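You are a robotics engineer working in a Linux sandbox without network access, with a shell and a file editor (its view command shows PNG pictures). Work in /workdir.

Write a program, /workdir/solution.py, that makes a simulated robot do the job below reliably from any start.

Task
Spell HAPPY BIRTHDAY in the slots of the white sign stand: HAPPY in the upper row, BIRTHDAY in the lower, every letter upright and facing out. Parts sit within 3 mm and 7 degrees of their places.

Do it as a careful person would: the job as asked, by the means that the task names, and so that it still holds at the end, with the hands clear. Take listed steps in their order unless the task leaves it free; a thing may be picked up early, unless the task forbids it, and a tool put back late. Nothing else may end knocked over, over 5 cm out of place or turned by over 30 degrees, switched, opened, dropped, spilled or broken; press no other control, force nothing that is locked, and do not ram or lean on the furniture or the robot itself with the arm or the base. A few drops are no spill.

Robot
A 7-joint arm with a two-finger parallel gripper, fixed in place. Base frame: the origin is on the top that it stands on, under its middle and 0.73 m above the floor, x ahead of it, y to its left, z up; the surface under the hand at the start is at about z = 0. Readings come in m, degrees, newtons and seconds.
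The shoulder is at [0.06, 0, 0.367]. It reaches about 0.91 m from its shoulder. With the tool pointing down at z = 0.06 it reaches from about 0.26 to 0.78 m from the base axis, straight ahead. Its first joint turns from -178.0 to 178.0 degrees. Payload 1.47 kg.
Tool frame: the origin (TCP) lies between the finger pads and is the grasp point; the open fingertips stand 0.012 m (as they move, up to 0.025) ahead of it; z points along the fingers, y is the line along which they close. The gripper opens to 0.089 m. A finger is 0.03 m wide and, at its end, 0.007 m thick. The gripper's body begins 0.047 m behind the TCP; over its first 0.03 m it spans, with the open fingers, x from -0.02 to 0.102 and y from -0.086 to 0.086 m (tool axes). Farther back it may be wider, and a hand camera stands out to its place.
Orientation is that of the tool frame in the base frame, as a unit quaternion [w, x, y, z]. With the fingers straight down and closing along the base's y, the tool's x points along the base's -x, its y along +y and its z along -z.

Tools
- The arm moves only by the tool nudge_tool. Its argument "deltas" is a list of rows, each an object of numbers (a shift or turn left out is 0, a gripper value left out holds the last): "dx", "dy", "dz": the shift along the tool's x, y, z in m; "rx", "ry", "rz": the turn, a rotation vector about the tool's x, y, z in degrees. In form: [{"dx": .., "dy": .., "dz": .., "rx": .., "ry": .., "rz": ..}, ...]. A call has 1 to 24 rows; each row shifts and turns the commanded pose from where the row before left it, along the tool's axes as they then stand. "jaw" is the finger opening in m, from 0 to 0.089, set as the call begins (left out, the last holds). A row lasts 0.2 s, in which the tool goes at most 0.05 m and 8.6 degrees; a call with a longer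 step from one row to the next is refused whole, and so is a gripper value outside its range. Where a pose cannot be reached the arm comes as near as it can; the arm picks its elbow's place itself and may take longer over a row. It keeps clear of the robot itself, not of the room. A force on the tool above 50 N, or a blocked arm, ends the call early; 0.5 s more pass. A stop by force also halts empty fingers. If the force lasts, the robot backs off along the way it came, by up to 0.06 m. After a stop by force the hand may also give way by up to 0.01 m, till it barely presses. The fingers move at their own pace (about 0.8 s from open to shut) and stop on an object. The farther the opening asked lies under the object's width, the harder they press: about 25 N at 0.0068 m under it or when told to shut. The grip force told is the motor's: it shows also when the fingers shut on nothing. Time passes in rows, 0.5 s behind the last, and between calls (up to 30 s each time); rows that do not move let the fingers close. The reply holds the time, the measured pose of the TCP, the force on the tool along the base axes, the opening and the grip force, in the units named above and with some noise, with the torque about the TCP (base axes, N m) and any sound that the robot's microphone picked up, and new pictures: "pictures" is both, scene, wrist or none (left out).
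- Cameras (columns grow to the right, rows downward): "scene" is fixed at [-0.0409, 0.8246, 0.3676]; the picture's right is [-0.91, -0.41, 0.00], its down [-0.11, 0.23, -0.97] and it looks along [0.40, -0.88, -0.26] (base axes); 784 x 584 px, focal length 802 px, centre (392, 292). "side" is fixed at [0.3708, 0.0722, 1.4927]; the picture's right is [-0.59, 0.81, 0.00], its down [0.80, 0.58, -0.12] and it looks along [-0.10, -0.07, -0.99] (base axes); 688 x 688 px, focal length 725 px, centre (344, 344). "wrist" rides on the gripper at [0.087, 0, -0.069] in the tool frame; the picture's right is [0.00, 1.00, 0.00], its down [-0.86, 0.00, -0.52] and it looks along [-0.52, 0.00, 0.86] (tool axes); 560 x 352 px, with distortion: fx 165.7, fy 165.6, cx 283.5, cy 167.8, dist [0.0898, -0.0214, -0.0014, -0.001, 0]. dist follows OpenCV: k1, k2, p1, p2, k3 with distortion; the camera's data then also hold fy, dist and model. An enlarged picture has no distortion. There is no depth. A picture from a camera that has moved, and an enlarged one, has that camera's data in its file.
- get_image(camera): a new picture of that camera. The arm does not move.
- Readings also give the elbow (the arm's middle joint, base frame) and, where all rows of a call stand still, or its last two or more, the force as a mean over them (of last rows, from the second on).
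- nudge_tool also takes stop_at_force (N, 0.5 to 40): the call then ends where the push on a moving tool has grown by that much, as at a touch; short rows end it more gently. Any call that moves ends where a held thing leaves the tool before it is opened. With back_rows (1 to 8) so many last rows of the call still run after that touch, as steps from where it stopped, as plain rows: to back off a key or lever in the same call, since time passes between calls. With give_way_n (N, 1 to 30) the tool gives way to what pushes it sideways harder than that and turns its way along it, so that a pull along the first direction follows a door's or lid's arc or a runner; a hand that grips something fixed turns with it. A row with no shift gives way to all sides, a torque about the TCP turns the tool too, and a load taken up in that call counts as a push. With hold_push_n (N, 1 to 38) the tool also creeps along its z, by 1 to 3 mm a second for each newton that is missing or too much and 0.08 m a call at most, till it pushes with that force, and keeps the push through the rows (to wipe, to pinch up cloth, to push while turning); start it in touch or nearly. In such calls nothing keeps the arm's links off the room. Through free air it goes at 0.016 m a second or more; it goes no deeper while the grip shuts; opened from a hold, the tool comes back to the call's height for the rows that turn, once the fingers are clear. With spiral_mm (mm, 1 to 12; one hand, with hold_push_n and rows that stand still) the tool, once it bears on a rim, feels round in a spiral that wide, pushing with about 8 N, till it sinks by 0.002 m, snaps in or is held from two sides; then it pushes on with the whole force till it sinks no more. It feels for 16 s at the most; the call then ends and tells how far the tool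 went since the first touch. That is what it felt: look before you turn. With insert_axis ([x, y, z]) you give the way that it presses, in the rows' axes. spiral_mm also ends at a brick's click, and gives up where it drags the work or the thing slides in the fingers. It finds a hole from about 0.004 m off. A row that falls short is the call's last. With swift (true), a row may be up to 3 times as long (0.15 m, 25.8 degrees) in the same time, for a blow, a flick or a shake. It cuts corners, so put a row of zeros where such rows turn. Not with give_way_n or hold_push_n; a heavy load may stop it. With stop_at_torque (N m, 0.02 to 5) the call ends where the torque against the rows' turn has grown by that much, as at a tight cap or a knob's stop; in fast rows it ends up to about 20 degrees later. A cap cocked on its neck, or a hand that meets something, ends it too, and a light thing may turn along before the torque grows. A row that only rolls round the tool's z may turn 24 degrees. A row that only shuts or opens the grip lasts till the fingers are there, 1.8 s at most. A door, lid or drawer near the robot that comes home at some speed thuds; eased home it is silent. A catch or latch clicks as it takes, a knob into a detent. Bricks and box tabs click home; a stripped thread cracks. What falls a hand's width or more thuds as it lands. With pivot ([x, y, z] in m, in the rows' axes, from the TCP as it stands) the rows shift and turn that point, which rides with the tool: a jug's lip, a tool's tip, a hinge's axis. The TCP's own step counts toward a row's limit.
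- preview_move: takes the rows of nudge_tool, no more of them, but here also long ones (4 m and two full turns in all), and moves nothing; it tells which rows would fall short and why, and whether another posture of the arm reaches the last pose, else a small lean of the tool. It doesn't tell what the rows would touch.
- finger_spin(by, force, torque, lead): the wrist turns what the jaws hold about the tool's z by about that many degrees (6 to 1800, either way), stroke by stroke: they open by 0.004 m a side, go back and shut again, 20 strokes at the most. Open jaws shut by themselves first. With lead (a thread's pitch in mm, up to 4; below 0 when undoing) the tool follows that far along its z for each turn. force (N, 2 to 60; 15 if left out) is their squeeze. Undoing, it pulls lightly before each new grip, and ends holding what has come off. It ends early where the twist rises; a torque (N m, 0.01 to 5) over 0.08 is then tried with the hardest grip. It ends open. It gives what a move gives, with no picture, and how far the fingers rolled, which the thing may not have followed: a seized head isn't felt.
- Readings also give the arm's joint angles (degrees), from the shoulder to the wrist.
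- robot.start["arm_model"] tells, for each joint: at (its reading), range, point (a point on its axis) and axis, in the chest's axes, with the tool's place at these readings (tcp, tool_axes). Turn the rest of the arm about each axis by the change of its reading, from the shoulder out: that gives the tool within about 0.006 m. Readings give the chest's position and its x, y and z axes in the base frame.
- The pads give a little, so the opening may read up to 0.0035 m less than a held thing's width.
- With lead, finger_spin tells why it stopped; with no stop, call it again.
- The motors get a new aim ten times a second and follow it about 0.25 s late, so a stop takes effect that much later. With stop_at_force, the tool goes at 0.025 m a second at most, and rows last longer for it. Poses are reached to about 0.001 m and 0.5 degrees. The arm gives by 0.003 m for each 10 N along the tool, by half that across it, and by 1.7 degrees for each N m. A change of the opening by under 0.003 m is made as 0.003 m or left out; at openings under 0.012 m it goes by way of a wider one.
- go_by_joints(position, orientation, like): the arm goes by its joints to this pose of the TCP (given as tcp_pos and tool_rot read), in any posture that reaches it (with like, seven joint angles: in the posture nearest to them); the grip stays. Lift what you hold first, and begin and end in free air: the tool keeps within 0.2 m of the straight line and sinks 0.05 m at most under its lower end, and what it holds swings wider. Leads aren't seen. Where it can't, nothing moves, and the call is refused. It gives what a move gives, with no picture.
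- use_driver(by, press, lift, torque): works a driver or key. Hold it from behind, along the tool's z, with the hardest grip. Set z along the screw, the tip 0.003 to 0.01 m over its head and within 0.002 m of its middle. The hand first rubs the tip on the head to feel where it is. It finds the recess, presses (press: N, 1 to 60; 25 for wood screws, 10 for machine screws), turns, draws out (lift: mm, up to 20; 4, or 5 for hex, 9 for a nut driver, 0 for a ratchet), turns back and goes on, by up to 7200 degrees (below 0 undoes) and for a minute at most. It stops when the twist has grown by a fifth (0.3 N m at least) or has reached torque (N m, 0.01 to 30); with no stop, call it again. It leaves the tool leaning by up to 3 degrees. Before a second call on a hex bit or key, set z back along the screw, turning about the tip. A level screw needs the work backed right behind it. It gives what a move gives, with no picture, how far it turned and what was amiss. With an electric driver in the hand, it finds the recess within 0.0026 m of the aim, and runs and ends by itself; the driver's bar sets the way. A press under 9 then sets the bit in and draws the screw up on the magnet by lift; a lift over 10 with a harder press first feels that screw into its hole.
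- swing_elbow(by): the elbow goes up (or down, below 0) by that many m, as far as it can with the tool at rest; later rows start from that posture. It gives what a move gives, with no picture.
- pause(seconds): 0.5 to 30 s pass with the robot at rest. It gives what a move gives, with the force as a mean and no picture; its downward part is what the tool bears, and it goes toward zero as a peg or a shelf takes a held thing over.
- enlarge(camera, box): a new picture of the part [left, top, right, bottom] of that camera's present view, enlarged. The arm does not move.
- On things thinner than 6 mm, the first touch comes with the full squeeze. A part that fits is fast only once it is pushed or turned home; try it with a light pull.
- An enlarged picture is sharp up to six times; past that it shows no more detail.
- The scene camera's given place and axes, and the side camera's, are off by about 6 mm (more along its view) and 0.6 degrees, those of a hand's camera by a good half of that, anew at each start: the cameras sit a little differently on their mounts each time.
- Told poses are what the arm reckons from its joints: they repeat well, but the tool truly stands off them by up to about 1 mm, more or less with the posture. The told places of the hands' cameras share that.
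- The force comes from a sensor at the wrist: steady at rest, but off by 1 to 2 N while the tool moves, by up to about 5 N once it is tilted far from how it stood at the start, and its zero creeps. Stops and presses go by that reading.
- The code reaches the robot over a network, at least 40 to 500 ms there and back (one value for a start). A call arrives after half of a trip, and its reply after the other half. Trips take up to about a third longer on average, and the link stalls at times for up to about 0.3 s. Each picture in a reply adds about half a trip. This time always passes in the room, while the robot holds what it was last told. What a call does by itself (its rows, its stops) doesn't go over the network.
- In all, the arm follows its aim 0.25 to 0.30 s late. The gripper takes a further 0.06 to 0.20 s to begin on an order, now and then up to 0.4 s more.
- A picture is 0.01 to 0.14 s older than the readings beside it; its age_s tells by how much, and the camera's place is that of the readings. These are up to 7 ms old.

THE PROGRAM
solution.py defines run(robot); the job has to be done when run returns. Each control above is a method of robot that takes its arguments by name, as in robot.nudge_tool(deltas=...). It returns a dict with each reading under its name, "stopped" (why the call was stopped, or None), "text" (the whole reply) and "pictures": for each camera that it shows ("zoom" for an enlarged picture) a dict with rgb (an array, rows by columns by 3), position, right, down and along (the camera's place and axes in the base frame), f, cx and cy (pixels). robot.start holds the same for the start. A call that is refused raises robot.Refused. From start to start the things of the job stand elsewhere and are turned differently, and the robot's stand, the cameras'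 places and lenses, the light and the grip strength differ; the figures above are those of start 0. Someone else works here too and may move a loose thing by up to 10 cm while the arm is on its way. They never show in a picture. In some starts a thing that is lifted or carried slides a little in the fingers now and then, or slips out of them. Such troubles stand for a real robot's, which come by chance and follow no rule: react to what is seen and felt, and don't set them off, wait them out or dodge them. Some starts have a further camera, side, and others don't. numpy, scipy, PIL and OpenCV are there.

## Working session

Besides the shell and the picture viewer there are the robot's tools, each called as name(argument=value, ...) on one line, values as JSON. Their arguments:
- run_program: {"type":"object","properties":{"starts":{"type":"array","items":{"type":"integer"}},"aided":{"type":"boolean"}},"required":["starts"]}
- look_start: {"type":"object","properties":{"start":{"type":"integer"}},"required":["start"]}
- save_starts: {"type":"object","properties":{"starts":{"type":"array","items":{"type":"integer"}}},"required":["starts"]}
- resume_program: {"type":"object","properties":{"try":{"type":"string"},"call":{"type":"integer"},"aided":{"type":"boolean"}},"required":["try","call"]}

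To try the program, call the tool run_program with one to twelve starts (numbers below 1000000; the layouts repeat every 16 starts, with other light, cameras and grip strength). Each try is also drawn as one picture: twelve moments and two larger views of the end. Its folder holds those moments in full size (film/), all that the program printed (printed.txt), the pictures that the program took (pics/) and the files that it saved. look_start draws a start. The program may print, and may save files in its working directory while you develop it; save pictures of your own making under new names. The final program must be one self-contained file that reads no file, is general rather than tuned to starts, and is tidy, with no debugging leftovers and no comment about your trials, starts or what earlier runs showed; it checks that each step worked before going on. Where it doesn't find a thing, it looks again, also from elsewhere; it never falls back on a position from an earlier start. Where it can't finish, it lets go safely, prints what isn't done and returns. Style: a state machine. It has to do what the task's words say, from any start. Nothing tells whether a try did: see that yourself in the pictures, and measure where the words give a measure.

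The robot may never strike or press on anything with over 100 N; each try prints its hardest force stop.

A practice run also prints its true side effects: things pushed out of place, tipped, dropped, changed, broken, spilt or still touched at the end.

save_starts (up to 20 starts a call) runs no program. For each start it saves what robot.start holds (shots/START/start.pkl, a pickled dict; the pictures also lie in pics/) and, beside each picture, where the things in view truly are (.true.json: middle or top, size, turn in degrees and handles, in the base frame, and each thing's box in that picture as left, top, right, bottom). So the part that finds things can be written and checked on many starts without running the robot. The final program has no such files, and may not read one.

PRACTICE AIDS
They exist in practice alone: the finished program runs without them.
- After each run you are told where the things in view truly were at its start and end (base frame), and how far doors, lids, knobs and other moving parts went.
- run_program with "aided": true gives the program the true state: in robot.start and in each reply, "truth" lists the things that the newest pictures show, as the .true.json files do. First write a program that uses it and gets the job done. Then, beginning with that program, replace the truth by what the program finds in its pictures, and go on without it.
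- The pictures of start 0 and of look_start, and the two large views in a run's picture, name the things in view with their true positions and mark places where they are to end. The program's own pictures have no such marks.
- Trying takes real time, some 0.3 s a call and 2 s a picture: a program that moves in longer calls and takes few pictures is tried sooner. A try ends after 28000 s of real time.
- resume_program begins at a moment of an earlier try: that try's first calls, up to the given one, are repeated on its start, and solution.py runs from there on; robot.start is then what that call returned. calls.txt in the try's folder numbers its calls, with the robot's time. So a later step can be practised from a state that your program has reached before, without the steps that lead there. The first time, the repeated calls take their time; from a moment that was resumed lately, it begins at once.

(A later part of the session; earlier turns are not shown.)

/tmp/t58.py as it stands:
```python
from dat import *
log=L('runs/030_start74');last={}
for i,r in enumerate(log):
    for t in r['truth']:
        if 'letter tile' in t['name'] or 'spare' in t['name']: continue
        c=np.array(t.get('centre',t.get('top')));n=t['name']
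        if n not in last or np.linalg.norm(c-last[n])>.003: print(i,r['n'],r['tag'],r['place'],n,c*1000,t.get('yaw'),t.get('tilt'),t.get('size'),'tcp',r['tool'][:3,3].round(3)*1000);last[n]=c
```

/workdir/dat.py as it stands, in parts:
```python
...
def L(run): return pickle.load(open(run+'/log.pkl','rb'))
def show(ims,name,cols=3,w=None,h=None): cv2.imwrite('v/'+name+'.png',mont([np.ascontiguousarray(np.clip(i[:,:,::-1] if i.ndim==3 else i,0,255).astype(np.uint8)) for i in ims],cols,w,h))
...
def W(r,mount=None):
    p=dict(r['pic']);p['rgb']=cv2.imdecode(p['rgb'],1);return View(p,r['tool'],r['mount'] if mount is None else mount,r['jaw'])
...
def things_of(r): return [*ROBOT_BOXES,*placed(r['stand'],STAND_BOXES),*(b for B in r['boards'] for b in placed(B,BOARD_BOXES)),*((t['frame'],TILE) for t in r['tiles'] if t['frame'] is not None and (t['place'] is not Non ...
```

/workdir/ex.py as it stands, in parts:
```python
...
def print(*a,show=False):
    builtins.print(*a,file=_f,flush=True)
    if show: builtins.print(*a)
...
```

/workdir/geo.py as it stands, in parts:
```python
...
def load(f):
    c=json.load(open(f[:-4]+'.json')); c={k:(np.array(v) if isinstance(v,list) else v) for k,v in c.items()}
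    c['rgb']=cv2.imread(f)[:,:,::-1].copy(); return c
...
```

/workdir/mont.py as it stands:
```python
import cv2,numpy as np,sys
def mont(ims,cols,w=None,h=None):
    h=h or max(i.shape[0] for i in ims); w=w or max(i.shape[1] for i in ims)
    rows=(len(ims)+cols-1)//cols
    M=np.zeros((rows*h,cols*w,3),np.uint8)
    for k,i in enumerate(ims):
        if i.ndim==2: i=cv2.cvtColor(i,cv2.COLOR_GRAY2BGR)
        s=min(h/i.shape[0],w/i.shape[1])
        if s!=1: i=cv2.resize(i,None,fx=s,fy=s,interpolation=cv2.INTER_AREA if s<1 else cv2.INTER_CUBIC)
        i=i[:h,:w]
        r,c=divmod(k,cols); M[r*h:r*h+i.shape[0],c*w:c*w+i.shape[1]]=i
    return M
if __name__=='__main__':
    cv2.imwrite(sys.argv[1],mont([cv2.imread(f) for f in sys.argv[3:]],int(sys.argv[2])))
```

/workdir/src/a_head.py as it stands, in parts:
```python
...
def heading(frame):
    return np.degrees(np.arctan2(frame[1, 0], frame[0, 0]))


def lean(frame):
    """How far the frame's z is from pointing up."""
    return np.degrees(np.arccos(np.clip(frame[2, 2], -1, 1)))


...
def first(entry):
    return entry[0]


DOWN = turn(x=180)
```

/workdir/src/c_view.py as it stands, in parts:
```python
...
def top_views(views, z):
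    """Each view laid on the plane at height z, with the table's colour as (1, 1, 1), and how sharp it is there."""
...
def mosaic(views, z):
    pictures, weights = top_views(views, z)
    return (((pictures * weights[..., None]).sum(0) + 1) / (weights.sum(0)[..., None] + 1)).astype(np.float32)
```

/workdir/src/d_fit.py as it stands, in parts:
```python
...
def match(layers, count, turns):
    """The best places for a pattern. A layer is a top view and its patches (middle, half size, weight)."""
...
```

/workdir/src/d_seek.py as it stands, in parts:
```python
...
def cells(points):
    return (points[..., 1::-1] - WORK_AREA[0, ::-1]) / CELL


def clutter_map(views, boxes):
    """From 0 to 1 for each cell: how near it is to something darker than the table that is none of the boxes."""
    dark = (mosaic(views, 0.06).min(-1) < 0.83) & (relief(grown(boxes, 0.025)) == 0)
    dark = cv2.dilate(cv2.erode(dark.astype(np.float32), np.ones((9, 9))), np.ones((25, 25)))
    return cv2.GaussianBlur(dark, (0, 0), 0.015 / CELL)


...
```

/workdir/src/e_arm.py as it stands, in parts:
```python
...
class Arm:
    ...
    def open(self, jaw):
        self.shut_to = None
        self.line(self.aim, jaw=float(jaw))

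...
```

```bash
cd /workdir && python3 - < /tmp/t58.py | grep -v "favour\|fruit" | cut -c1-200 | tail -22; cat lp.py; ls shots shots/10 shots/10/pics; cat shots/10/pics/*scene.true.json | python3 -c "
import json,sys
d=json.load(sys.stdin)
print(type(d))
for t in (d if isinstance(d,list) else d.get('things',d)):
    if 'bag' in str(t): print(t)
"
```

```text
197 627 examine 9 left letter board [388. -12.  13.] -84.0 1 [0.27, 0.28, 0.019] tcp [453.  11. 160.]
198 630 pick 9 kraft party bag [ 578. -135.   61.] None None None tcp [497. -47. 116.]
199 636 insert 9 left letter board [385. -16.  13.] -85.0 1 [0.27, 0.28, 0.019] tcp [ 243. -257.  176.]
208 671 search 11 kraft party bag [ 571. -144.   61.] None None None tcp [ 427. -133.  385.]
274 840 examine 12 kraft party bag [ 570. -147.   61.] None None None tcp [520. -54. 170.]
278 848 examine 12 left letter board [381. -20.  13.] -87.0 1 [0.27, 0.28, 0.019] tcp [477.  -7. 160.]
278 848 examine 12 kraft party bag [ 567. -149.   61.] None None None tcp [477.  -7. 160.]
279 850 examine 12 kraft party bag [ 586. -121.   68.] None None None tcp [ 489. -152.  160.]
280 853 pick 12 kraft party bag [632. -24.  69.] None None None tcp [481. -80. 117.]
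283 862 search 12 left letter board [428.  87.  13.] -52.0 2 [0.27, 0.28, 0.019] tcp [426. 133. 384.]
287 870 search 12 kraft party bag [652. 104.  69.] None None None tcp [499.  -0. 300.]
298 892 examine 12 left letter board [428.  95.  13.] -50.0 2 [0.27, 0.28, 0.019] tcp [478. 119. 160.]
299 894 examine 12 kraft party bag [644. 161.  69.] None None None tcp [613.  64. 161.]
299 894 examine 12 left letter board [429. 111.  13.] -45.0 2 [0.27, 0.28, 0.019] tcp [613.  64. 161.]
300 897 pick 12 left letter board [423. 157.  13.] -31.0 2 [0.27, 0.28, 0.019] tcp [544.  90. 117.]
303 906 search 12 left letter board [413. 185.  13.] -22.0 2 [0.27, 0.28, 0.019] tcp [426. 134. 384.]
306 912 search 12 kraft party bag [587. 316.  65.] None None None tcp [415. 259. 300.]
319 939 examine 12 kraft party bag [581. 326.  64.] None None None tcp [586. 256. 160.]
320 942 pick 12 left letter board [409. 194.  13.] -20.0 2 [0.27, 0.28, 0.019] tcp [512. 245. 117.]
338 983 examine 12 kraft party bag [584. 328.  64.] None None None tcp [458. 315. 160.]
340 988 pick 12 kraft party bag [586. 331.  64.] None None None tcp [505. 258. 117.]
340 988 pick 12 left letter board [407. 197.  13.] -18.0 2 [0.27, 0.28, 0.019] tcp [505. 258. 117.]
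"""python3 lp.py run idx...: show logged pictures in v/m.png"""
import sys;sys.path.insert(0,'.')
from dat import *
log=L('runs/'+sys.argv[1]);ims=[]
for k in sys.argv[2:]:
    r=log[int(k)];im=np.clip(W(r).image,0,255).astype(np.uint8).copy();cv2.putText(im,'%s %s %s n%d'%(k,r['tag'],r['place'],r['n']),(5,22),0,.7,(0,255,255),2);ims.append(im)
show(ims,'m',cols=4,w=420,h=263)
shots:
0
1
10
11
12
13
14
15
2
3
4
5
6
7
8
9

shots/10:
pics
start.pkl

shots/10/pics:
000_scene.json
000_scene.png
000_scene.true.json
000_side.json
000_side.png
000_side.true.json
000_wrist.json
000_wrist.png
000_wrist.true.json
<class 'dict'>
```

```bash
cd /workdir && python3 lp.py 030_start74 70 122 123 124 125 126 2>&1 | tail -3
```

```text
(no output)
```

View /workdir/shots/10/pics/000_scene.png

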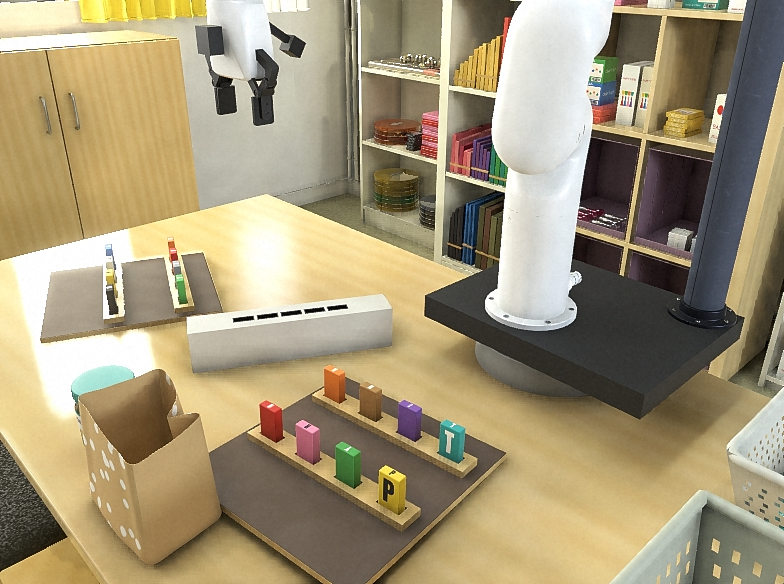

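View /workdir/runs/030_start74/film.png

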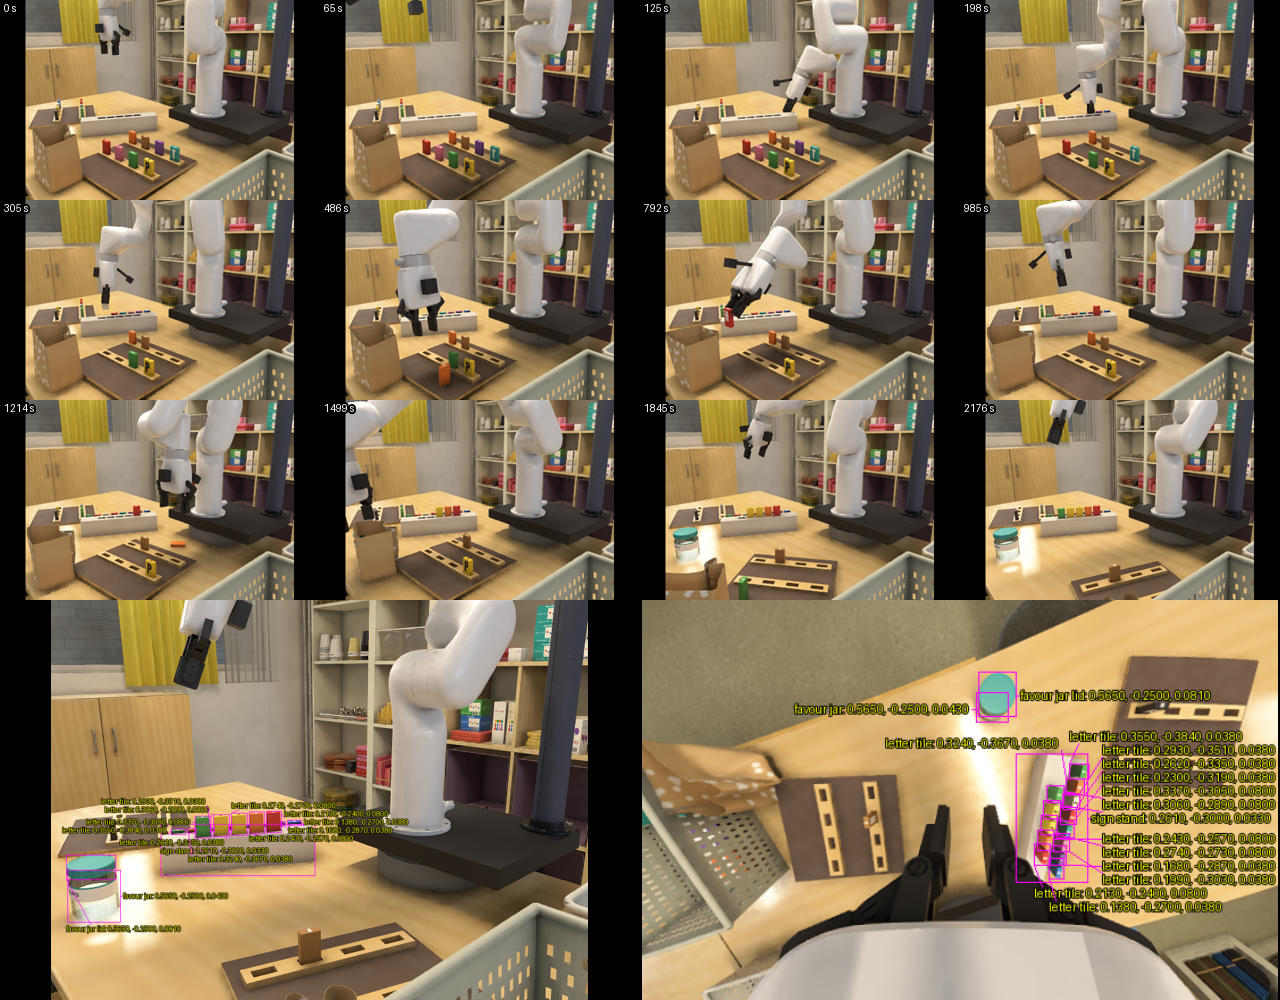

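```bash
cd /workdir && python3 -c "
import json
for s in range(16):
  for cam in ('scene','side','wrist'):
    try: d=json.load(open(f'shots/{s}/pics/000_{cam}.true.json'))
    except Exception as e: continue
    if s==0 and cam=='scene': print(d.keys())
    for k,v in d.items():
        if isinstance(v,list):
            for t in v:
                if 'bag' in str(t): print(s,cam,t)
" | head -30
```

```text
dict_keys(['time_s', 'things'])
7 scene {'name': 'kraft party bag', 'centre': [0.565, 0.01, 0.059], 'corners': [[0.608, 0.075, 0.001], [0.522, 0.075, 0.131], [0.522, -0.055, 0.131], [0.607, -0.055, 0.034]], 'top_z': 0.131, 'box': [508, 176, 586, 275]}
7 side {'name': 'kraft party bag', 'centre': [0.565, 0.01, 0.059], 'corners': [[0.608, 0.075, 0.001], [0.522, 0.075, 0.131], [0.522, -0.055, 0.131], [0.607, -0.055, 0.034]], 'top_z': 0.131, 'box': [168, 205, 250, 279]}
7 wrist {'name': 'kraft party bag', 'centre': [0.565, 0.01, 0.059], 'corners': [[0.608, 0.075, 0.001], [0.522, 0.075, 0.131], [0.522, -0.055, 0.131], [0.607, -0.055, 0.034]], 'top_z': 0.131, 'box': [217, 140, 302, 212]}
9 scene {'name': 'kraft party bag', 'centre': [0.566, 0.059, 0.059], 'corners': [[0.526, 0.125, 0.131], [0.521, -0.005, 0.131], [0.606, -0.008, 0.034], [0.611, 0.122, 0.017]], 'top_z': 0.131, 'box': [661, 258, 784, 411]}
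9 side {'name': 'kraft party bag', 'centre': [0.566, 0.059, 0.059], 'corners': [[0.526, 0.125, 0.131], [0.521, -0.005, 0.131], [0.606, -0.008, 0.034], [0.611, 0.122, 0.017]], 'top_z': 0.131, 'box': [249, 503, 336, 564]}
9 wrist {'name': 'kraft party bag', 'centre': [0.566, 0.059, 0.059], 'corners': [[0.526, 0.125, 0.131], [0.521, -0.005, 0.131], [0.606, -0.008, 0.034], [0.611, 0.122, 0.017]], 'top_z': 0.131, 'box': [271, 130, 350, 199]}
```

```bash
cd /workdir && head -5 runs/030_start74/calls.txt | cut -c1-200; python3 - <<'E'
from dat import *
import re
log=L('runs/030_start74')
T={}
for l in open('runs/030_start74/calls.txt'):
    m=re.match(r'\s*(\d+)\D+?([\d.]+)',l)
    if m: T[int(m[1])]=float(m[2])
for i,r in enumerate(log):
    for t in r['truth']:
        if 'bag' in t['name'] and (i<130 or 270<i<310):
            b=[u for u in r['truth'] if 'left letter board' in u['name']]
            print(i,r['n'],T.get(r['n']),r['tag'],(np.array(t['centre'])*1000),t['top_z'],'board',b and (np.array(b[0]['centre'])*1000,b[0]['yaw']),'tcp',r['tool'][:3,3].round(3)*1000)
E
```

```text
1 3.4 s go_by_joints
2 3.6 s enlarge
3 5.5 s go_by_joints
4 7.6 s go_by_joints
5 7.9 s enlarge
1 5 7.9 survey [582. -99.  60.] 0.135 board [] tcp [ 427. -133.  385.]
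6 15 19.1 survey [582. -99.  60.] 0.135 board (array([391.,  -9.,  14.]), -82.0) tcp [500.  -0. 300.]
49 170 346.2 search [582. -99.  60.] 0.135 board [] tcp [ 426. -134.  384.]
54 180 357.4 search [582. -99.  60.] 0.135 board (array([391.,  -9.,  14.]), -82.0) tcp [499.  -0. 300.]
70 223 470.6 examine [585. -96.  62.] 0.137 board (array([392.,  -8.,  14.]), -82.0) tcp [503. 107. 170.]
73 229 482.3 examine [585. -96.  62.] 0.137 board (array([392.,  -8.,  14.]), -82.0) tcp [513.  47. 170.]
74 231 486.7 examine [585. -96.  62.] 0.137 board (array([392.,  -8.,  14.]), -82.0) tcp [483.  -1. 160.]
76 236 498.1 pick [585. -96.  62.] 0.137 board (array([392.,  -8.,  14.]), -82.0) tcp [473.  72. 118.]
86 281 580.9 search [585. -96.  62.] 0.137 board [] tcp [ 427. -134.  385.]
91 291 591.3 search [585. -96.  62.] 0.137 board (array([392.,  -8.,  14.]), -82.0) tcp [499.  -1. 299.]
106 325 688.1 put_down [585. -96.  62.] 0.137 board (array([392.,  -8.,  14.]), -82.0) tcp [477.  71.  86.]
107 331 698.7 examine [584. -95.  63.] 0.141 board (array([392.,  -8.,  14.]), -82.0) tcp [503. 107. 170.]
110 338 711.7 examine [584. -95.  63.] 0.141 board (array([392.,  -8.,  14.]), -82.0) tcp [513.  47. 170.]
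111 340 716.2 examine [584. -95.  63.] 0.141 board (array([392.,  -8.,  14.]), -82.0) tcp [484.  -3. 160.]
114 351 746.5 examine [584. -95.  63.] 0.141 board (array([392.,  -8.,  14.]), -82.0) tcp [480. 113. 170.]
116 355 755.7 examine [584. -95.  63.] 0.141 board (array([392.,  -8.,  14.]), -82.0) tcp [472.  28. 170.]
117 357 758.5 examine [584. -95.  63.] 0.141 board (array([392.,  -8.,  14.]), -82.0) tcp [519.  66. 170.]
118 359 763.8 examine [584. -95.  63.] 0.141 board (array([392.,  -8.,  14.]), -82.0) tcp [519.  12. 159.]
121 368 785.4 put_down [584. -95.  63.] 0.141 board (array([392.,  -8.,  14.]), -82.0) tcp [472.  95. 190.]
122 372 795.5 put_down [587. -94.  61.] 0.137 board (array([392.,  -8.,  14.]), -82.0) tcp [471. -70. 116.]
123 379 808.1 examine [590. -89.  61.] 0.136 board (array([394.,  -4.,  13.]), -81.0) tcp [513. -27. 170.]
124 381 811.3 examine [598. -83.  61.] 0.135 board (array([398.,   2.,  13.]), -79.0) tcp [456. -50. 170.]
125 383 817.4 examine [606. -79.  60.] 0.136 board [] tcp [ 478. -106.  170.]
126 385 820.1 examine [609. -79.  60.] 0.136 board [] tcp [535. -84. 170.]
273 833 1833.3 put_down [ 570. -145.   61.] 0.137 board (array([383., -17.,  13.]), -86.0) tcp [482. -53.  94.]
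274 840 1842.3 examine [ 570. -147.   61.] 0.137 board (array([383., -17.,  13.]), -86.0) tcp [520. -54. 170.]
275 842 1845.2 examine [ 570. -147.   61.] 0.137 board (array([383., -17.,  13.]), -86.0) tcp [460. -44. 170.]
276 844 1857.8 examine [ 570. -147.   61.] 0.137 board (array([383., -17.,  13.]), -86.0) tcp [ 449. -103.  170.]
277 846 1860.7 examine [ 569. -148.   61.] 0.137 board [] tcp [ 509. -114.  170.]
278 848 1866.5 examine [ 567. -149.   61.] 0.136 board (array([381., -20.,  13.]), -87.0) tcp [477.  -7. 160.]
279 850 1869.7 examine [ 586. -121.   68.] 0.153 board [] tcp [ 489. -152.  160.]
280 853 1887.9 pick [632. -24.  69.] 0.153 board [] tcp [481. -80. 117.]
287 870 1928.8 search [652. 104.  69.] 0.154 board [] tcp [499.  -0. 300.]
294 884 1946.9 examine [652. 104.  69.] 0.154 board (array([428.,  87.,  13.]), -52.0) tcp [548. 133. 170.]
295 886 1948.9 examine [652. 104.  69.] 0.154 board (array([428.,  87.,  13.]), -52.0) tcp [502.  93. 170.]
296 888 1961.2 examine [652. 104.  69.] 0.154 board (array([428.,  87.,  13.]), -52.0) tcp [542.  47. 170.]
297 890 1964.8 examine [652. 104.  69.] 0.154 board (array([428.,  87.,  13.]), -52.0) tcp [588.  86. 170.]
299 894 1973.7 examine [644. 161.  69.] 0.154 board (array([429., 111.,  13.]), -45.0) tcp [613.  64. 161.]
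306 912 2028.8 search [587. 316.  65.] 0.138 board (array([413., 185.,  13.]), -22.0) tcp [415. 259. 300.]
```

```bash
cd /workdir && cat dat.py; python3 - <<'E'
import json
for s in range(16):
  seen={}
  for cam in ('scene','side','wrist'):
    try: d=json.load(open(f'shots/{s}/pics/000_{cam}.true.json'))
    except Exception as e: continue
    for t in d['things']:
        if 'letter tile' in t['name'] or 'spare' in t['name']: continue
        c=t.get('centre',t.get('top'));seen[(t['name'],tuple(c[:2]))]=(t.get('top_z') or round(c[2]+(t.get('size') or [0,0,0])[2]/2,3),t.get('yaw'))
  print(s,[(k[0].split()[-1] if 'board' not in k[0] else k[0][0]+'B',*k[1],*v) for k,v in seen.items() if 'chew' not in k[0] and 'lid' not in k[0]])
E
ls runs | tr '\n' ' '
```

```text
import pickle,glob,time,os,numpy as np,cv2
from mont import mont
for _f in sorted(glob.glob('src/[a-d]*.py')): exec(compile(open(_f).read(),_f,'exec'))
np.set_printoptions(suppress=True,precision=2,linewidth=200)
RUNS=['runs/012_start4']+sorted(glob.glob('runs/013_*'))
def L(run): return pickle.load(open(run+'/log.pkl','rb'))
def show(ims,name,cols=3,w=None,h=None): cv2.imwrite('v/'+name+'.png',mont([np.ascontiguousarray(np.clip(i[:,:,::-1] if i.ndim==3 else i,0,255).astype(np.uint8)) for i in ims],cols,w,h))
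def told(log):
    m=inv(log[0]['tool'])@camera_pose(log[0]['pic']);return m
def V(r,mount): return View(r['pic'],r['tool'],mount,r['jaw'])
def tp(t): return pose(t['centre'],[0,0,t['yaw']])
def T0(run):
    import json
    return [t for f in glob.glob('shots/%d/pics/*.true.json'%(int(run.split('start')[1])%16)) for t in json.load(open(f))['things']]
def stand_truth(run):
    S=tp([x for x in T0(run) if x['name']=='sign stand'][0]);S[2,3]=0;return S
def err(A,B):
    E=inv(A)@B;return np.r_[E[:3,3]*1000,rotation_of(E)]
def calib(log,run):
    m=told(log);S=stand_truth(run)@pose([0.003,-0.003,0],[0,0,1.5]);vs=[V(r,m) for r in log if r['tag']=='cal']
    S,sup,ch=fit(vs,StandModel(),S,[.005,.005,.0007,.1,.1,2],(),[.002,.002,.003,.4,.4,.4])
    return S,sup,m@ch,ch,len(vs)
def draw(view,model,frame,boxes=(),scale=1):
    im=cv2.resize(view.image,None,fx=scale,fy=scale,interpolation=cv2.INTER_CUBIC);s=model.edges(apply(inv(frame),view.eye));P=apply(frame,s[:,0]);ok=view.shows(P,[*placed(frame,model.boxes),*boxes])
    for u in view.project(P[ok])*scale-0.5: cv2.circle(im,(int(u[0]*16),int(u[1]*16)),16,(255,0,255),-1,cv2.LINE_8,4)
    return im
for _f in sorted(glob.glob('src/[e-z]*.py')): exec(compile(open(_f).read(),_f,'exec'))
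def W(r,mount=None):
    p=dict(r['pic']);p['rgb']=cv2.imdecode(p['rgb'],1);return View(p,r['tool'],r['mount'] if mount is None else mount,r['jaw'])
def falls(runs=None):
    out=[]
    for run in runs or sorted(glob.glob('runs/020_*')):
        log=L(run);ref=log[:4];txt=[l for l in open(run+'/log.txt') if l.startswith('fell')]
        for l in txt:
            import re
            place=int(l.split()[1]);c=np.array(eval(re.search(r'\[.*?\]',l)[0]));ov=[r for r in log if r['tag']=='overview' and r['place']==place];cl=[r for r in log if r['tag']=='close' and r['place']==place]
            t=min([t for r in cl+ov for t in r['truth'] if 'letter' in t['name']],key=lambda t:np.linalg.norm(t['centre']-c))
            out.append(dict(run=run,place=place,truth=t,over=ov,close=cl,ref=ref,first=log[:4],tile=[x for x in ov[0]['tiles'] if x['place']==place][0]));ref=ov
    return out
def things_of(r): return [*ROBOT_BOXES,*placed(r['stand'],STAND_BOXES),*(b for B in r['boards'] for b in placed(B,BOARD_BOXES)),*((t['frame'],TILE) for t in r['tiles'] if t['frame'] is not None and (t['place'] is not None or len(t['palette'])))]
0 [('stand', 0.365, -0.072, 0.066, 56.0), ('jar', 0.565, 0.0, 0.085, 90.0)]
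1 [('stand', 0.433, 0.049, 0.066, -58.0)]
2 [('stand', 0.311, -0.068, 0.066, -8.0)]
3 [('stand', 0.291, -0.173, 0.066, -89.0), ('jar', 0.565, -0.1, 0.085, 90.0)]
4 [('stand', 0.219, -0.168, 0.066, -94.0)]
5 [('stand', 0.224, 0.289, 0.066, -90.0)]
6 [('stand', 0.331, -0.068, 0.066, -95.0), ('lB', 0.351, 0.239, 0.019, -91.0)]
7 [('stand', 0.239, -0.223, 0.066, -95.0), ('bag', 0.565, 0.01, 0.131, None), ('lB', 0.371, 0.093, 0.019, -90.0)]
8 [('stand', 0.214, 0.275, 0.066, -93.0), ('jar', 0.565, 0.35, 0.085, 90.0)]
9 [('stand', 0.378, -0.25, 0.066, 9.0), ('bag', 0.566, 0.059, 0.131, None)]
10 [('stand', 0.261, -0.3, 0.066, -28.0)]
11 [('stand', 0.214, 0.279, 0.066, -86.0)]
12 [('stand', 0.272, -0.223, 0.066, -95.0)]
13 [('stand', 0.246, -0.123, 0.066, -87.0)]
14 [('stand', 0.285, -0.222, 0.066, 21.0)]
15 [('stand', 0.351, 0.078, 0.066, 136.0), ('lB', 0.362, 0.378, 0.019, -91.0)]
002_start4 003_start4 004_start4 005_start4 006_start4 007_start4 008_start4 009_start4 010_start4 011_start4 012_start4 013_start0 013_start1 013_start10 013_start2 013_start3 013_start5 013_start6 013_start7 014_start6 015_start13 015_start8 016_start8 017_start8 018_start8 019_start10 019_start15 019_start4 019_start8 020_start12 020_start14 020_start9 021_start11 021_start12 021_start3 021_start8 022_start16 022_start17 022_start18 022_start20 022_start21 022_start22 022_start23 022_start25 022_start26 022_start29 022_start30 022_start31 023_start32 023_start33 023_start34 023_start35 023_start36 023_start37 023_start38 023_start39 023_start42 023_start45 023_start46 023_start47 024_start36 024_start45 025_start19 025_start24 025_start27 025_start28 026_start12 026_start3 026_start40 026_start41 026_start43 026_start8 027_start12 027_start3 027_start41 027_start8 028_start3 028_start39 029_start48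 029_start53 029_start58 029_start63 030_start64 030_start65 030_start66 030_start68 030_start69 030_start70 030_start71 030_start74 031_start68 
```

```bash
cd /workdir && cat > /tmp/mv.py <<'E'
import sys,glob,pickle,os,numpy as np
np.set_printoptions(suppress=True,precision=0)
seenlay={}
for run in sorted(glob.glob(sys.argv[1])):
    if not os.path.exists(run+'/log.pkl'): continue
    log=pickle.load(open(run+'/log.pkl','rb'));first={};mv={};tops={}
    for r in log:
        for t in r.get('truth',[]):
            n=t['name']
            if 'letter tile' in n or 'spare' in n: continue
            c=np.array(t.get('centre',t.get('top')))
            k=min(first.get(n,[]),key=lambda f:np.linalg.norm(f-c),default=None)
            if k is None or (np.linalg.norm(k-c)>.035 and any(s in n for s in ('chew','favour box','basket'))): first.setdefault(n,[]).append(c);k=c
            mv[n]=max(mv.get(n,0),np.linalg.norm(k-c));tops[n]=t.get('top_z') or round(c[2]+(t.get('size') or [0,0,0])[2]/2,3)
    lay=int(run.split('start')[1])%16
    print(run[5:],lay,{k:round(v*1000) for k,v in mv.items() if v>.0015})
    for n in first: seenlay.setdefault(lay,{})[n]=((np.array(first[n])*1000).round().astype(int)[:,:2].tolist(),tops[n])
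if len(sys.argv)>2:
    for l in sorted(seenlay): print(l,{k:v for k,v in seenlay[l].items() if not any(s in k for s in ('chew','lid','stand'))})
E
python3 /tmp/mv.py 'runs/0[23][0-9]_*' 1
```

```text
020_start12 12 {}
020_start14 14 {}
020_start9 9 {}
021_start11 11 {}
021_start12 12 {}
021_start3 3 {}
021_start8 8 {}
022_start16 0 {}
022_start17 1 {}
022_start18 2 {}
022_start20 4 {}
022_start21 5 {}
022_start22 6 {}
022_start23 7 {}
022_start25 9 {}
022_start26 10 {}
022_start29 13 {}
022_start30 14 {}
022_start31 15 {}
023_start32 0 {}
023_start33 1 {}
023_start34 2 {}
023_start35 3 {}
023_start36 4 {}
023_start37 5 {}
023_start38 6 {}
023_start39 7 {}
023_start42 10 {}
023_start45 13 {}
023_start46 14 {}
023_start47 15 {}
024_start36 4 {}
024_start45 13 {}
025_start19 3 {}
025_start24 8 {'favour jar lid': 12, 'favour jar': 12}
025_start27 11 {}
025_start28 12 {}
026_start12 12 {}
026_start3 3 {'kraft party bag': 18}
026_start40 8 {}
026_start41 9 {'kraft party bag': 48}
026_start43 11 {'right letter board': 4}
026_start8 8 {}
027_start12 12 {}
027_start3 3 {}
027_start41 9 {}
027_start8 8 {}
028_start3 3 {}
028_start39 7 {}
030_start64 0 {'favour jar lid': 3, 'kraft party bag': 18, 'favour jar': 3}
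030_start65 1 {}
030_start66 2 {}
030_start68 4 {}
030_start69 5 {}
030_start70 6 {}
030_start71 7 {'kraft party bag': 6}
030_start74 10 {'kraft party bag': 430, 'left letter board': 207, 'favour box': 11}
0 {'kraft party bag': ([[565, 160]], 0.134), 'left letter board': ([[345, 240]], np.float64(0.02)), 'favour jar': ([[565, 0]], np.float64(0.085)), 'right letter board': ([[361, -389]], np.float64(0.02))}
1 {'left letter board': ([[670, 180]], np.float64(0.02)), 'favour jar': ([[647, -152]], np.float64(0.085)), 'right letter board': ([[260, -271]], np.float64(0.02)), 'kraft party bag': ([[760, -39]], 0.131)}
2 {'favour jar': ([[565, -50]], np.float64(0.085)), 'kraft party bag': ([[565, 110]], 0.131), 'left letter board': ([[350, 183]], np.float64(0.02)), 'right letter board': ([[354, -432]], np.float64(0.02))}
3 {'favour jar': ([[565, -100]], np.float64(0.085)), 'kraft party bag': ([[565, 60]], 0.131), 'left letter board': ([[345, 140]], np.float64(0.02)), 'right letter board': ([[345, -480]], np.float64(0.02)), 'favour box': ([[412, 580], [492, 581]], np.float64(0.062))}
4 {'favour jar': ([[565, -100]], np.float64(0.085)), 'kraft party bag': ([[565, 60]], 0.131), 'left letter board': ([[345, 140]], np.float64(0.02)), 'right letter board': ([[390, -484]], np.float64(0.02))}
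5 {'right letter board': ([[383, -35]], np.float64(0.02)), 'left letter board': ([[345, 590]], np.float64(0.02)), 'favour jar': ([[565, 350]], np.float64(0.085))}
6 {'kraft party bag': ([[565, 160]], 0.131), 'left letter board': ([[351, 239]], np.float64(0.02)), 'favour jar': ([[565, 0]], np.float64(0.085)), 'right letter board': ([[362, -377]], np.float64(0.02))}
7 {'favour jar': ([[565, -150]], np.float64(0.085)), 'kraft party bag': ([[565, 10]], 0.131), 'favour box': ([[412, 530]], np.float64(0.062)), 'left letter board': ([[371, 93]], np.float64(0.02)), 'right letter board': ([[346, -542]], np.float64(0.02))}
8 {'right letter board': ([[376, -39]], np.float64(0.02)), 'left letter board': ([[367, 601]], np.float64(0.02)), 'favour jar': ([[565, 350]], np.float64(0.085)), 'kraft party bag': ([[565, 510]], 0.131)}
9 {'favour jar': ([[565, -100]], np.float64(0.085)), 'kraft party bag': ([[566, 59]], 0.131), 'left letter board': ([[386, 147]], np.float64(0.02)), 'right letter board': ([[345, -480]], np.float64(0.02))}
10 {'kraft party bag': ([[582, -99]], 0.139), 'left letter board': ([[391, -9]], np.float64(0.022)), 'favour box': ([[412, 430], [492, 431], [589, 445]], np.float64(0.062)), 'favour jar': ([[565, -250]], np.float64(0.085)), 'right letter board': ([[368, -628]], np.float64(0.02))}
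11 {'right letter board': ([[387, -33]], np.float64(0.02)), 'left letter board': ([[345, 590]], np.float64(0.02)), 'favour jar': ([[565, 350]], np.float64(0.085)), 'kraft party bag': ([[565, 510]], 0.131)}
12 {'favour jar': ([[515, -150]], np.float64(0.085)), 'kraft party bag': ([[515, 10]], 0.131), 'left letter board': ([[323, 88]], np.float64(0.02)), 'favour box': ([[362, 530], [442, 531]], np.float64(0.062)), 'right letter board': ([[302, -538]], np.float64(0.02))}
13 {'favour jar': ([[515, -50]], np.float64(0.085)), 'kraft party bag': ([[515, 110]], 0.131), 'left letter board': ([[321, 202]], np.float64(0.02)), 'right letter board': ([[295, -430]], np.float64(0.02))}
14 {'favour jar': ([[565, -150]], np.float64(0.085)), 'kraft party bag': ([[565, 10]], 0.131), 'left letter board': ([[358, 80]], np.float64(0.02)), 'favour box': ([[412, 530], [492, 531]], np.float64(0.062)), 'right letter board': ([[385, -551]], np.float64(0.02))}
15 {'right letter board': ([[368, -226]], np.float64(0.02)), 'favour jar': ([[565, 150]], np.float64(0.085)), 'left letter board': ([[362, 378]], np.float64(0.02)), 'kraft party bag': ([[565, 310]], 0.131)}
```

```bash
cd /workdir && python3 - <<'E'
from dat import *
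ims=[]
for run in ['runs/030_start74','runs/030_start64','runs/026_start41','runs/026_start3','runs/025_start24','runs/027_start12']:
    log=L(run);last=[r for r in log if r['tag']=='pick'][0]
    vs=[W(r,last['mount']) for r in log[:9]]
    m=mosaic(vs,0.06);c=clutter_map(vs,things_of(last))
    im=np.clip(m*150,0,255);cs=(c>0.5).astype(np.uint8);im=np.ascontiguousarray(im)
    cv2.drawContours(im,cv2.findContours(cs,cv2.RETR_LIST,cv2.CHAIN_APPROX_NONE)[0],-1,(255,0,0),1)
    for r in log[:9]:
        for t in r['truth']:
            if 'corners' in t: cv2.polylines(im,[cv2.convexHull(np.rint(cells(np.array(t['corners']))).astype(np.int32))],True,(0,255,0),1)
    ims.append(im[::-1,::-1])
show(ims,'m',cols=2)
E
```

```text
(no output)
```

View /workdir/v/m.png

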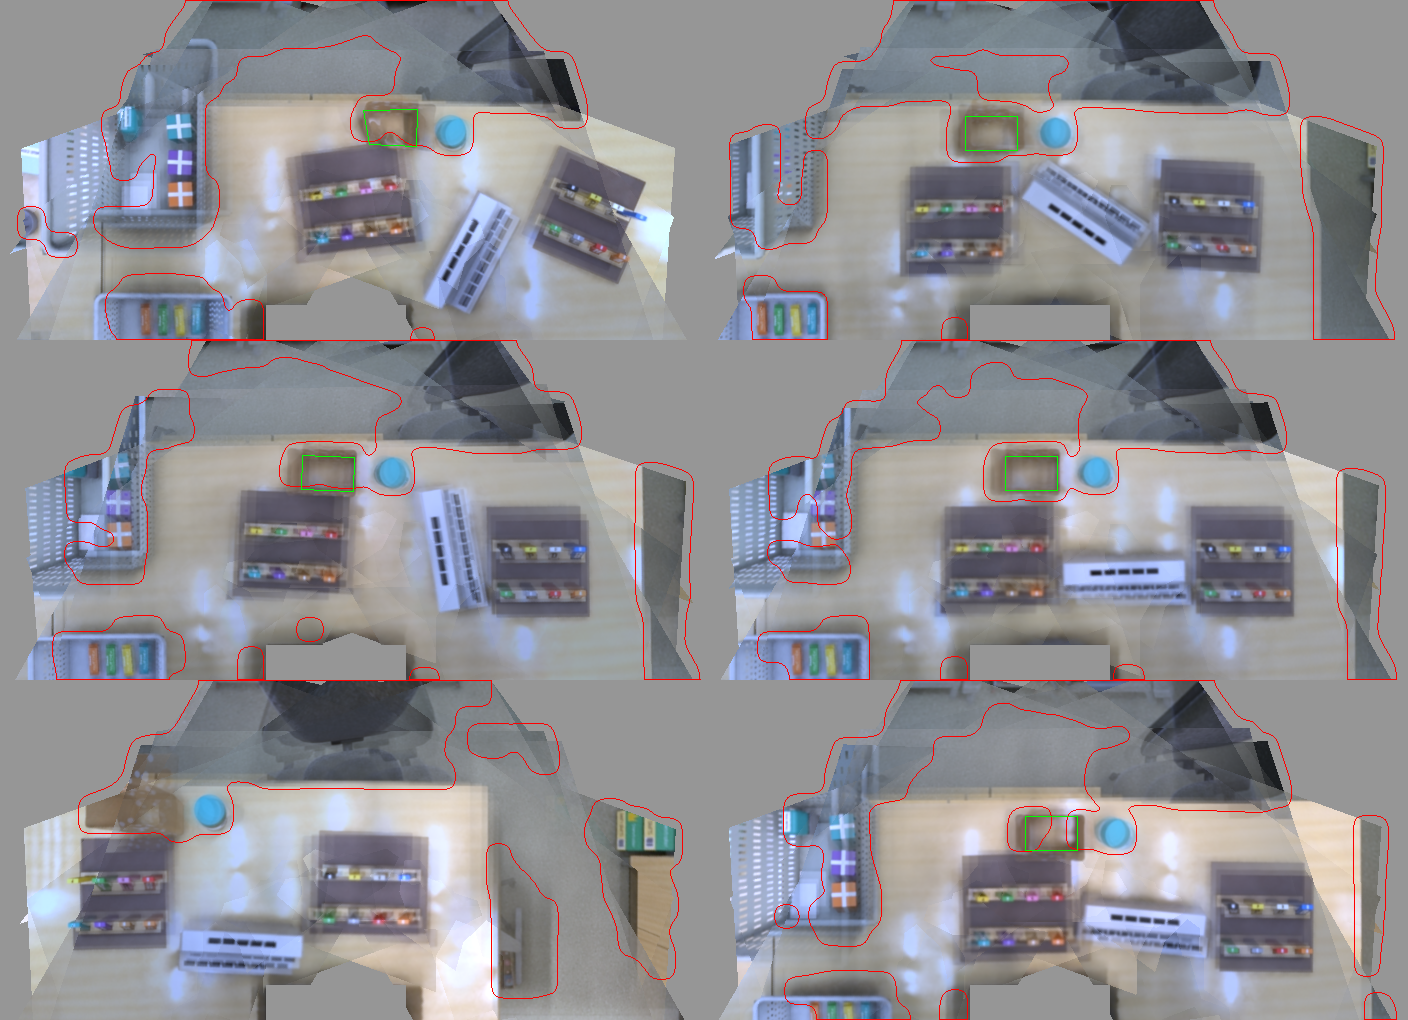

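```bash
cd /workdir && python3 - <<'E'
from dat import *
log=L('runs/030_start74')
for i,r in enumerate(log[88:132],88):
    print(i,r['n'],r['tag'],r['tool'][:3,3].round(3)*1000,round(lean(r['tool']@DOWN)),round(heading(r['tool'])),r['jaw'],[np.array(t['centre'][:2])*1000 for t in r['truth'] if 'favour box' in t['name']][:1])
E
sed -n '/^289 /,/^395 /p' runs/030_start74/log.txt | grep -v fit | head -50; grep -n "" runs/030_start74/log.txt | grep -v fit | awk -F: '$2 ~ /^(29|3[0-9])[0-9] /' | head -40
```

```text
88 285 search [254. 338. 385.] 21 60 0.0887 [array([412., 430.])]
89 287 search [196. 418. 300.] 21 72 0.0887 []
90 289 search [415. 260. 300.] 21 36 0.0887 [array([412., 430.])]
91 291 search [499.  -1. 299.] 21 0 0.0887 []
92 293 search [ 417. -258.  300.] 20 -36 0.0887 []
93 295 search [ 196. -417.  300.] 21 -72 0.0887 []
94 297 search [ 318. -329.  210.] 8 -27 0.0887 []
95 299 search [ 291. -244.  210.] 8 63 0.0887 []
96 301 search [ 206. -272.  210.] 8 153 0.0887 []
97 303 search [ 234. -356.  210.] 8 -117 0.0887 []
98 305 examine [ 265. -402.  170.] 8 -22 0.0887 []
99 307 examine [ 241. -346.  170.] 8 68 0.0887 []
100 309 examine [ 185. -369.  170.] 8 158 0.0887 []
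101 311 examine [ 209. -425.  170.] 8 -112 0.0887 []
102 313 examine [ 276. -430.  160.] 8 -42 0.0887 []
103 315 examine [ 167. -333.  160.] 8 138 0.0887 []
104 318 pick [ 222. -381.   75.] 0 -131 0.062 []
105 322 put_down [ 222. -380.  190.] 0 -131 0.052 []
106 325 put_down [477.  71.  86.] 2 7 0.052 []
107 331 examine [503. 107. 170.] 8 55 0.062 []
108 333 examine [443.  96. 170.] 8 145 0.062 []
109 336 examine [454.  36. 170.] 8 -125 0.062 []
110 338 examine [513.  47. 170.] 8 -35 0.062 []
111 340 examine [484.  -3. 160.] 8 -83 0.062 []
112 342 examine [467. 142. 159.] 8 97 0.062 []
113 346 pick [472. 101.  90.] 60 -85 0.038 []
114 351 examine [480. 113. 170.] 8 85 0.038 []
115 353 examine [434.  74. 169.] 8 174 0.038 []
116 355 examine [472.  28. 170.] 8 -95 0.038 []
117 357 examine [519.  66. 170.] 8 -5 0.038 []
118 359 examine [519.  12. 159.] 8 -53 0.038 []
119 361 examine [432. 129. 161.] 8 127 0.038 []
120 364 pick [472.  96.  98.] 46 96 0.038 []
121 368 put_down [472.  95. 190.] 45 96 0.028 []
122 372 put_down [471. -70. 116.] 45 8 0.028 []
123 379 examine [513. -27. 170.] 8 66 0.038 []
124 381 examine [456. -50. 170.] 8 156 0.038 []
125 383 examine [ 478. -106.  170.] 8 -114 0.038 []
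126 385 examine [535. -84. 170.] 8 -24 0.038 []
127 388 search [ 255. -337.  385.] 21 -60 0.0887 []
128 391 search [ 427. -133.  384.] 21 -20 0.0887 []
129 393 search [426. 134. 384.] 21 20 0.0887 []
130 395 search [254. 337. 384.] 21 60 0.0887 [array([419., 437.])]
131 397 search [196. 419. 300.] 21 72 0.0887 []
169:303 t 618.0 EXAMINE 8 [-141.    0.   74.  137.    8.   48.   45.]
184:315 t 652.4 CHOOSE 8 [-78.  -7.   5. 159.  13.  21. 137.]
185:315 t 652.4 PICK 8 [-78.  -7.   5. 159.  13.  21. 137.]
187:321 t 674.8 PUT_DOWN 8 [-62.   2.  -5. 139.  -0.  39.  65.]
192:329 t 696.6 CHOOSE 8 [  2.   6.   7. 135.  -0.  42.   2.]
193:329 t 696.6 EXAMINE 8 [  2.   6.   7. 135.  -0.  42.   2.]
208:342 t 719.9 CHOOSE 8 [ 23.  11.  -1. 134. -13.  38. -64.]
209:342 t 719.9 PICK 8 [ 23.  11.  -1. 134. -13.  38. -64.]
213:347 t 737.9 BACK_OFF 8 [ 44.  48.  -7. 109. -48.  69. 158.]
214:348 t 740.1 CHOOSE 8 [ 46.  28.  -8. 117. -46.  80. 149.]
215:348 t 740.1 EXAMINE 8 [ 46.  28.  -8. 117. -46.  80. 149.]
230:361 t 767.5 CHOOSE 8 [ 24.   3.  -3. 146. -15.  30. -93.]
231:361 t 767.5 PICK 8 [ 24.   3.  -3. 146. -15.  30. -93.]
233:367 t 785.2 PUT_DOWN 8 [ 28.  18.   4. 124. -45.  69. -35.]
238:376 t 804.2 CHOOSE 8 [-35.  10.   5. 164. -40. -40.   4.]
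239:376 t 804.2 EXAMINE 8 [-35.  10.   5. 164. -40. -40.   4.]
246:385 t 819.8 EXAMINE 8 [ -9.  20.  -2. 117.   3.  51.  11.]
247:385 t 819.8 SEARCH 8 [ -9.  20.  -2. 117.   3.  51.  11.]
```

```bash
cd /workdir && python3 - <<'E'
from dat import *
log=L('runs/030_start74');last=[r for r in log if r['tag']=='pick'][0]
vs=[W(r,last['mount']) for r in log[:9]]
ims=[]
for z in (0.08,0.1,0.12,0.14,0.16,0.18):
    pics,w=top_views(vs,z);w=(w>0)*1.0;w[[0,1,6,7,8]]=0
    m=(pics*w[...,None]).sum(0)/(w.sum(0)[...,None]+1e-6)
    im=np.ascontiguousarray(np.clip(m*150,0,255)[:260,440:][::-1,::-1]);im=cv2.resize(im,None,fx=1.8,fy=1.8);cv2.putText(im,str(z),(5,22),0,.7,(255,255,0),2);ims.append(im)
show(ims,'m',cols=3)
E
```

```text
(no output)
```

View /workdir/v/m.png

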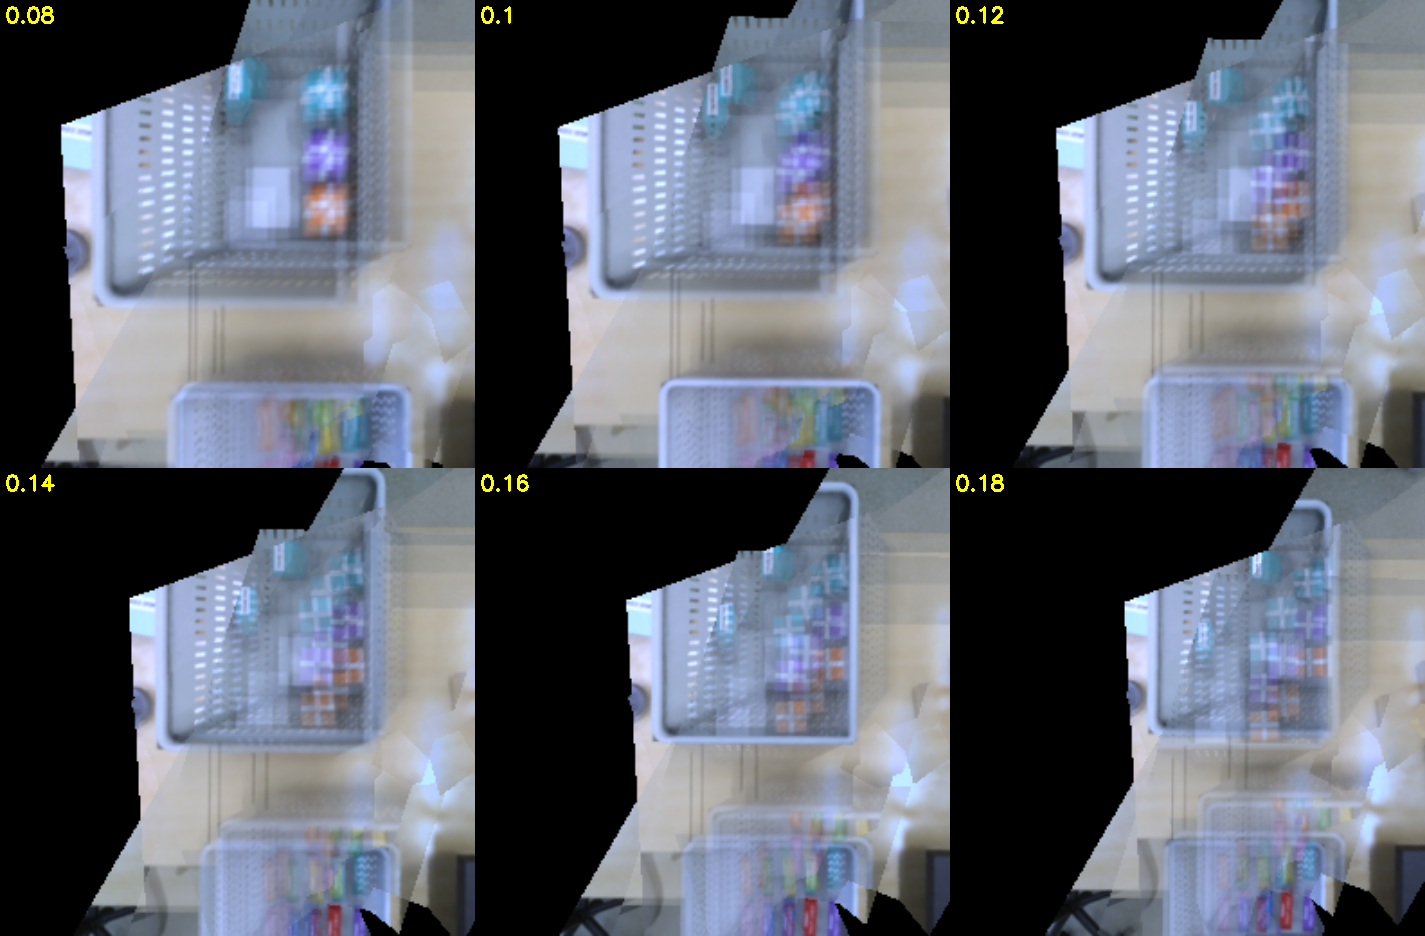

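```bash
cd /workdir && nproc && cat > /tmp/prep.py <<'E'
from dat import *
from multiprocessing import Pool
cv2.setNumThreads(1)
def one(run):
    try:
        log=L(run);last=[r for r in log if r['tag']=='pick'][0]
        if not all(r['tag']=='survey' for r in log[:9]): return None
        vs=[W(r,last['mount']) for r in log[:9]]
        T=[t for r in log[:20] for t in r['truth']]
        bag=[t for t in T if 'bag' in t['name']];jar=[t for t in T if t['name']=='favour jar']
        return dict(run=run,m={z:mosaic(vs,z).astype(np.float16) for z in (0,0.06,0.11)},boxes=things_of(last),bag=bag[:1],jar=jar[:1],boards=last['boards'],stand=last['stand'])
    except Exception as e: print(run,e)
runs=[r for r in sorted(glob.glob('runs/02[2-7]_*')+glob.glob('runs/030_*')) if os.path.exists(r+'/log.pkl')]
with Pool(4) as p: out=[o for o in p.map(one,runs) if o]
pickle.dump(out,open('/tmp/mos.pkl','wb'));print(len(out))
E
time python3 - < /tmp/prep.py
```

```text
2
runs/022_start23 list index out of range
runs/022_start25 list index out of range
runs/022_start26 list index out of range
runs/022_start20 list index out of range
runs/022_start21 list index out of range
runs/022_start22 list index out of range
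runs/022_start16 list index out of range
runs/022_start17 list index out of range
runs/022_start18 list index out of range
36
real	7m20.594s
user	14m12.321s
sys	0m6.402s
```

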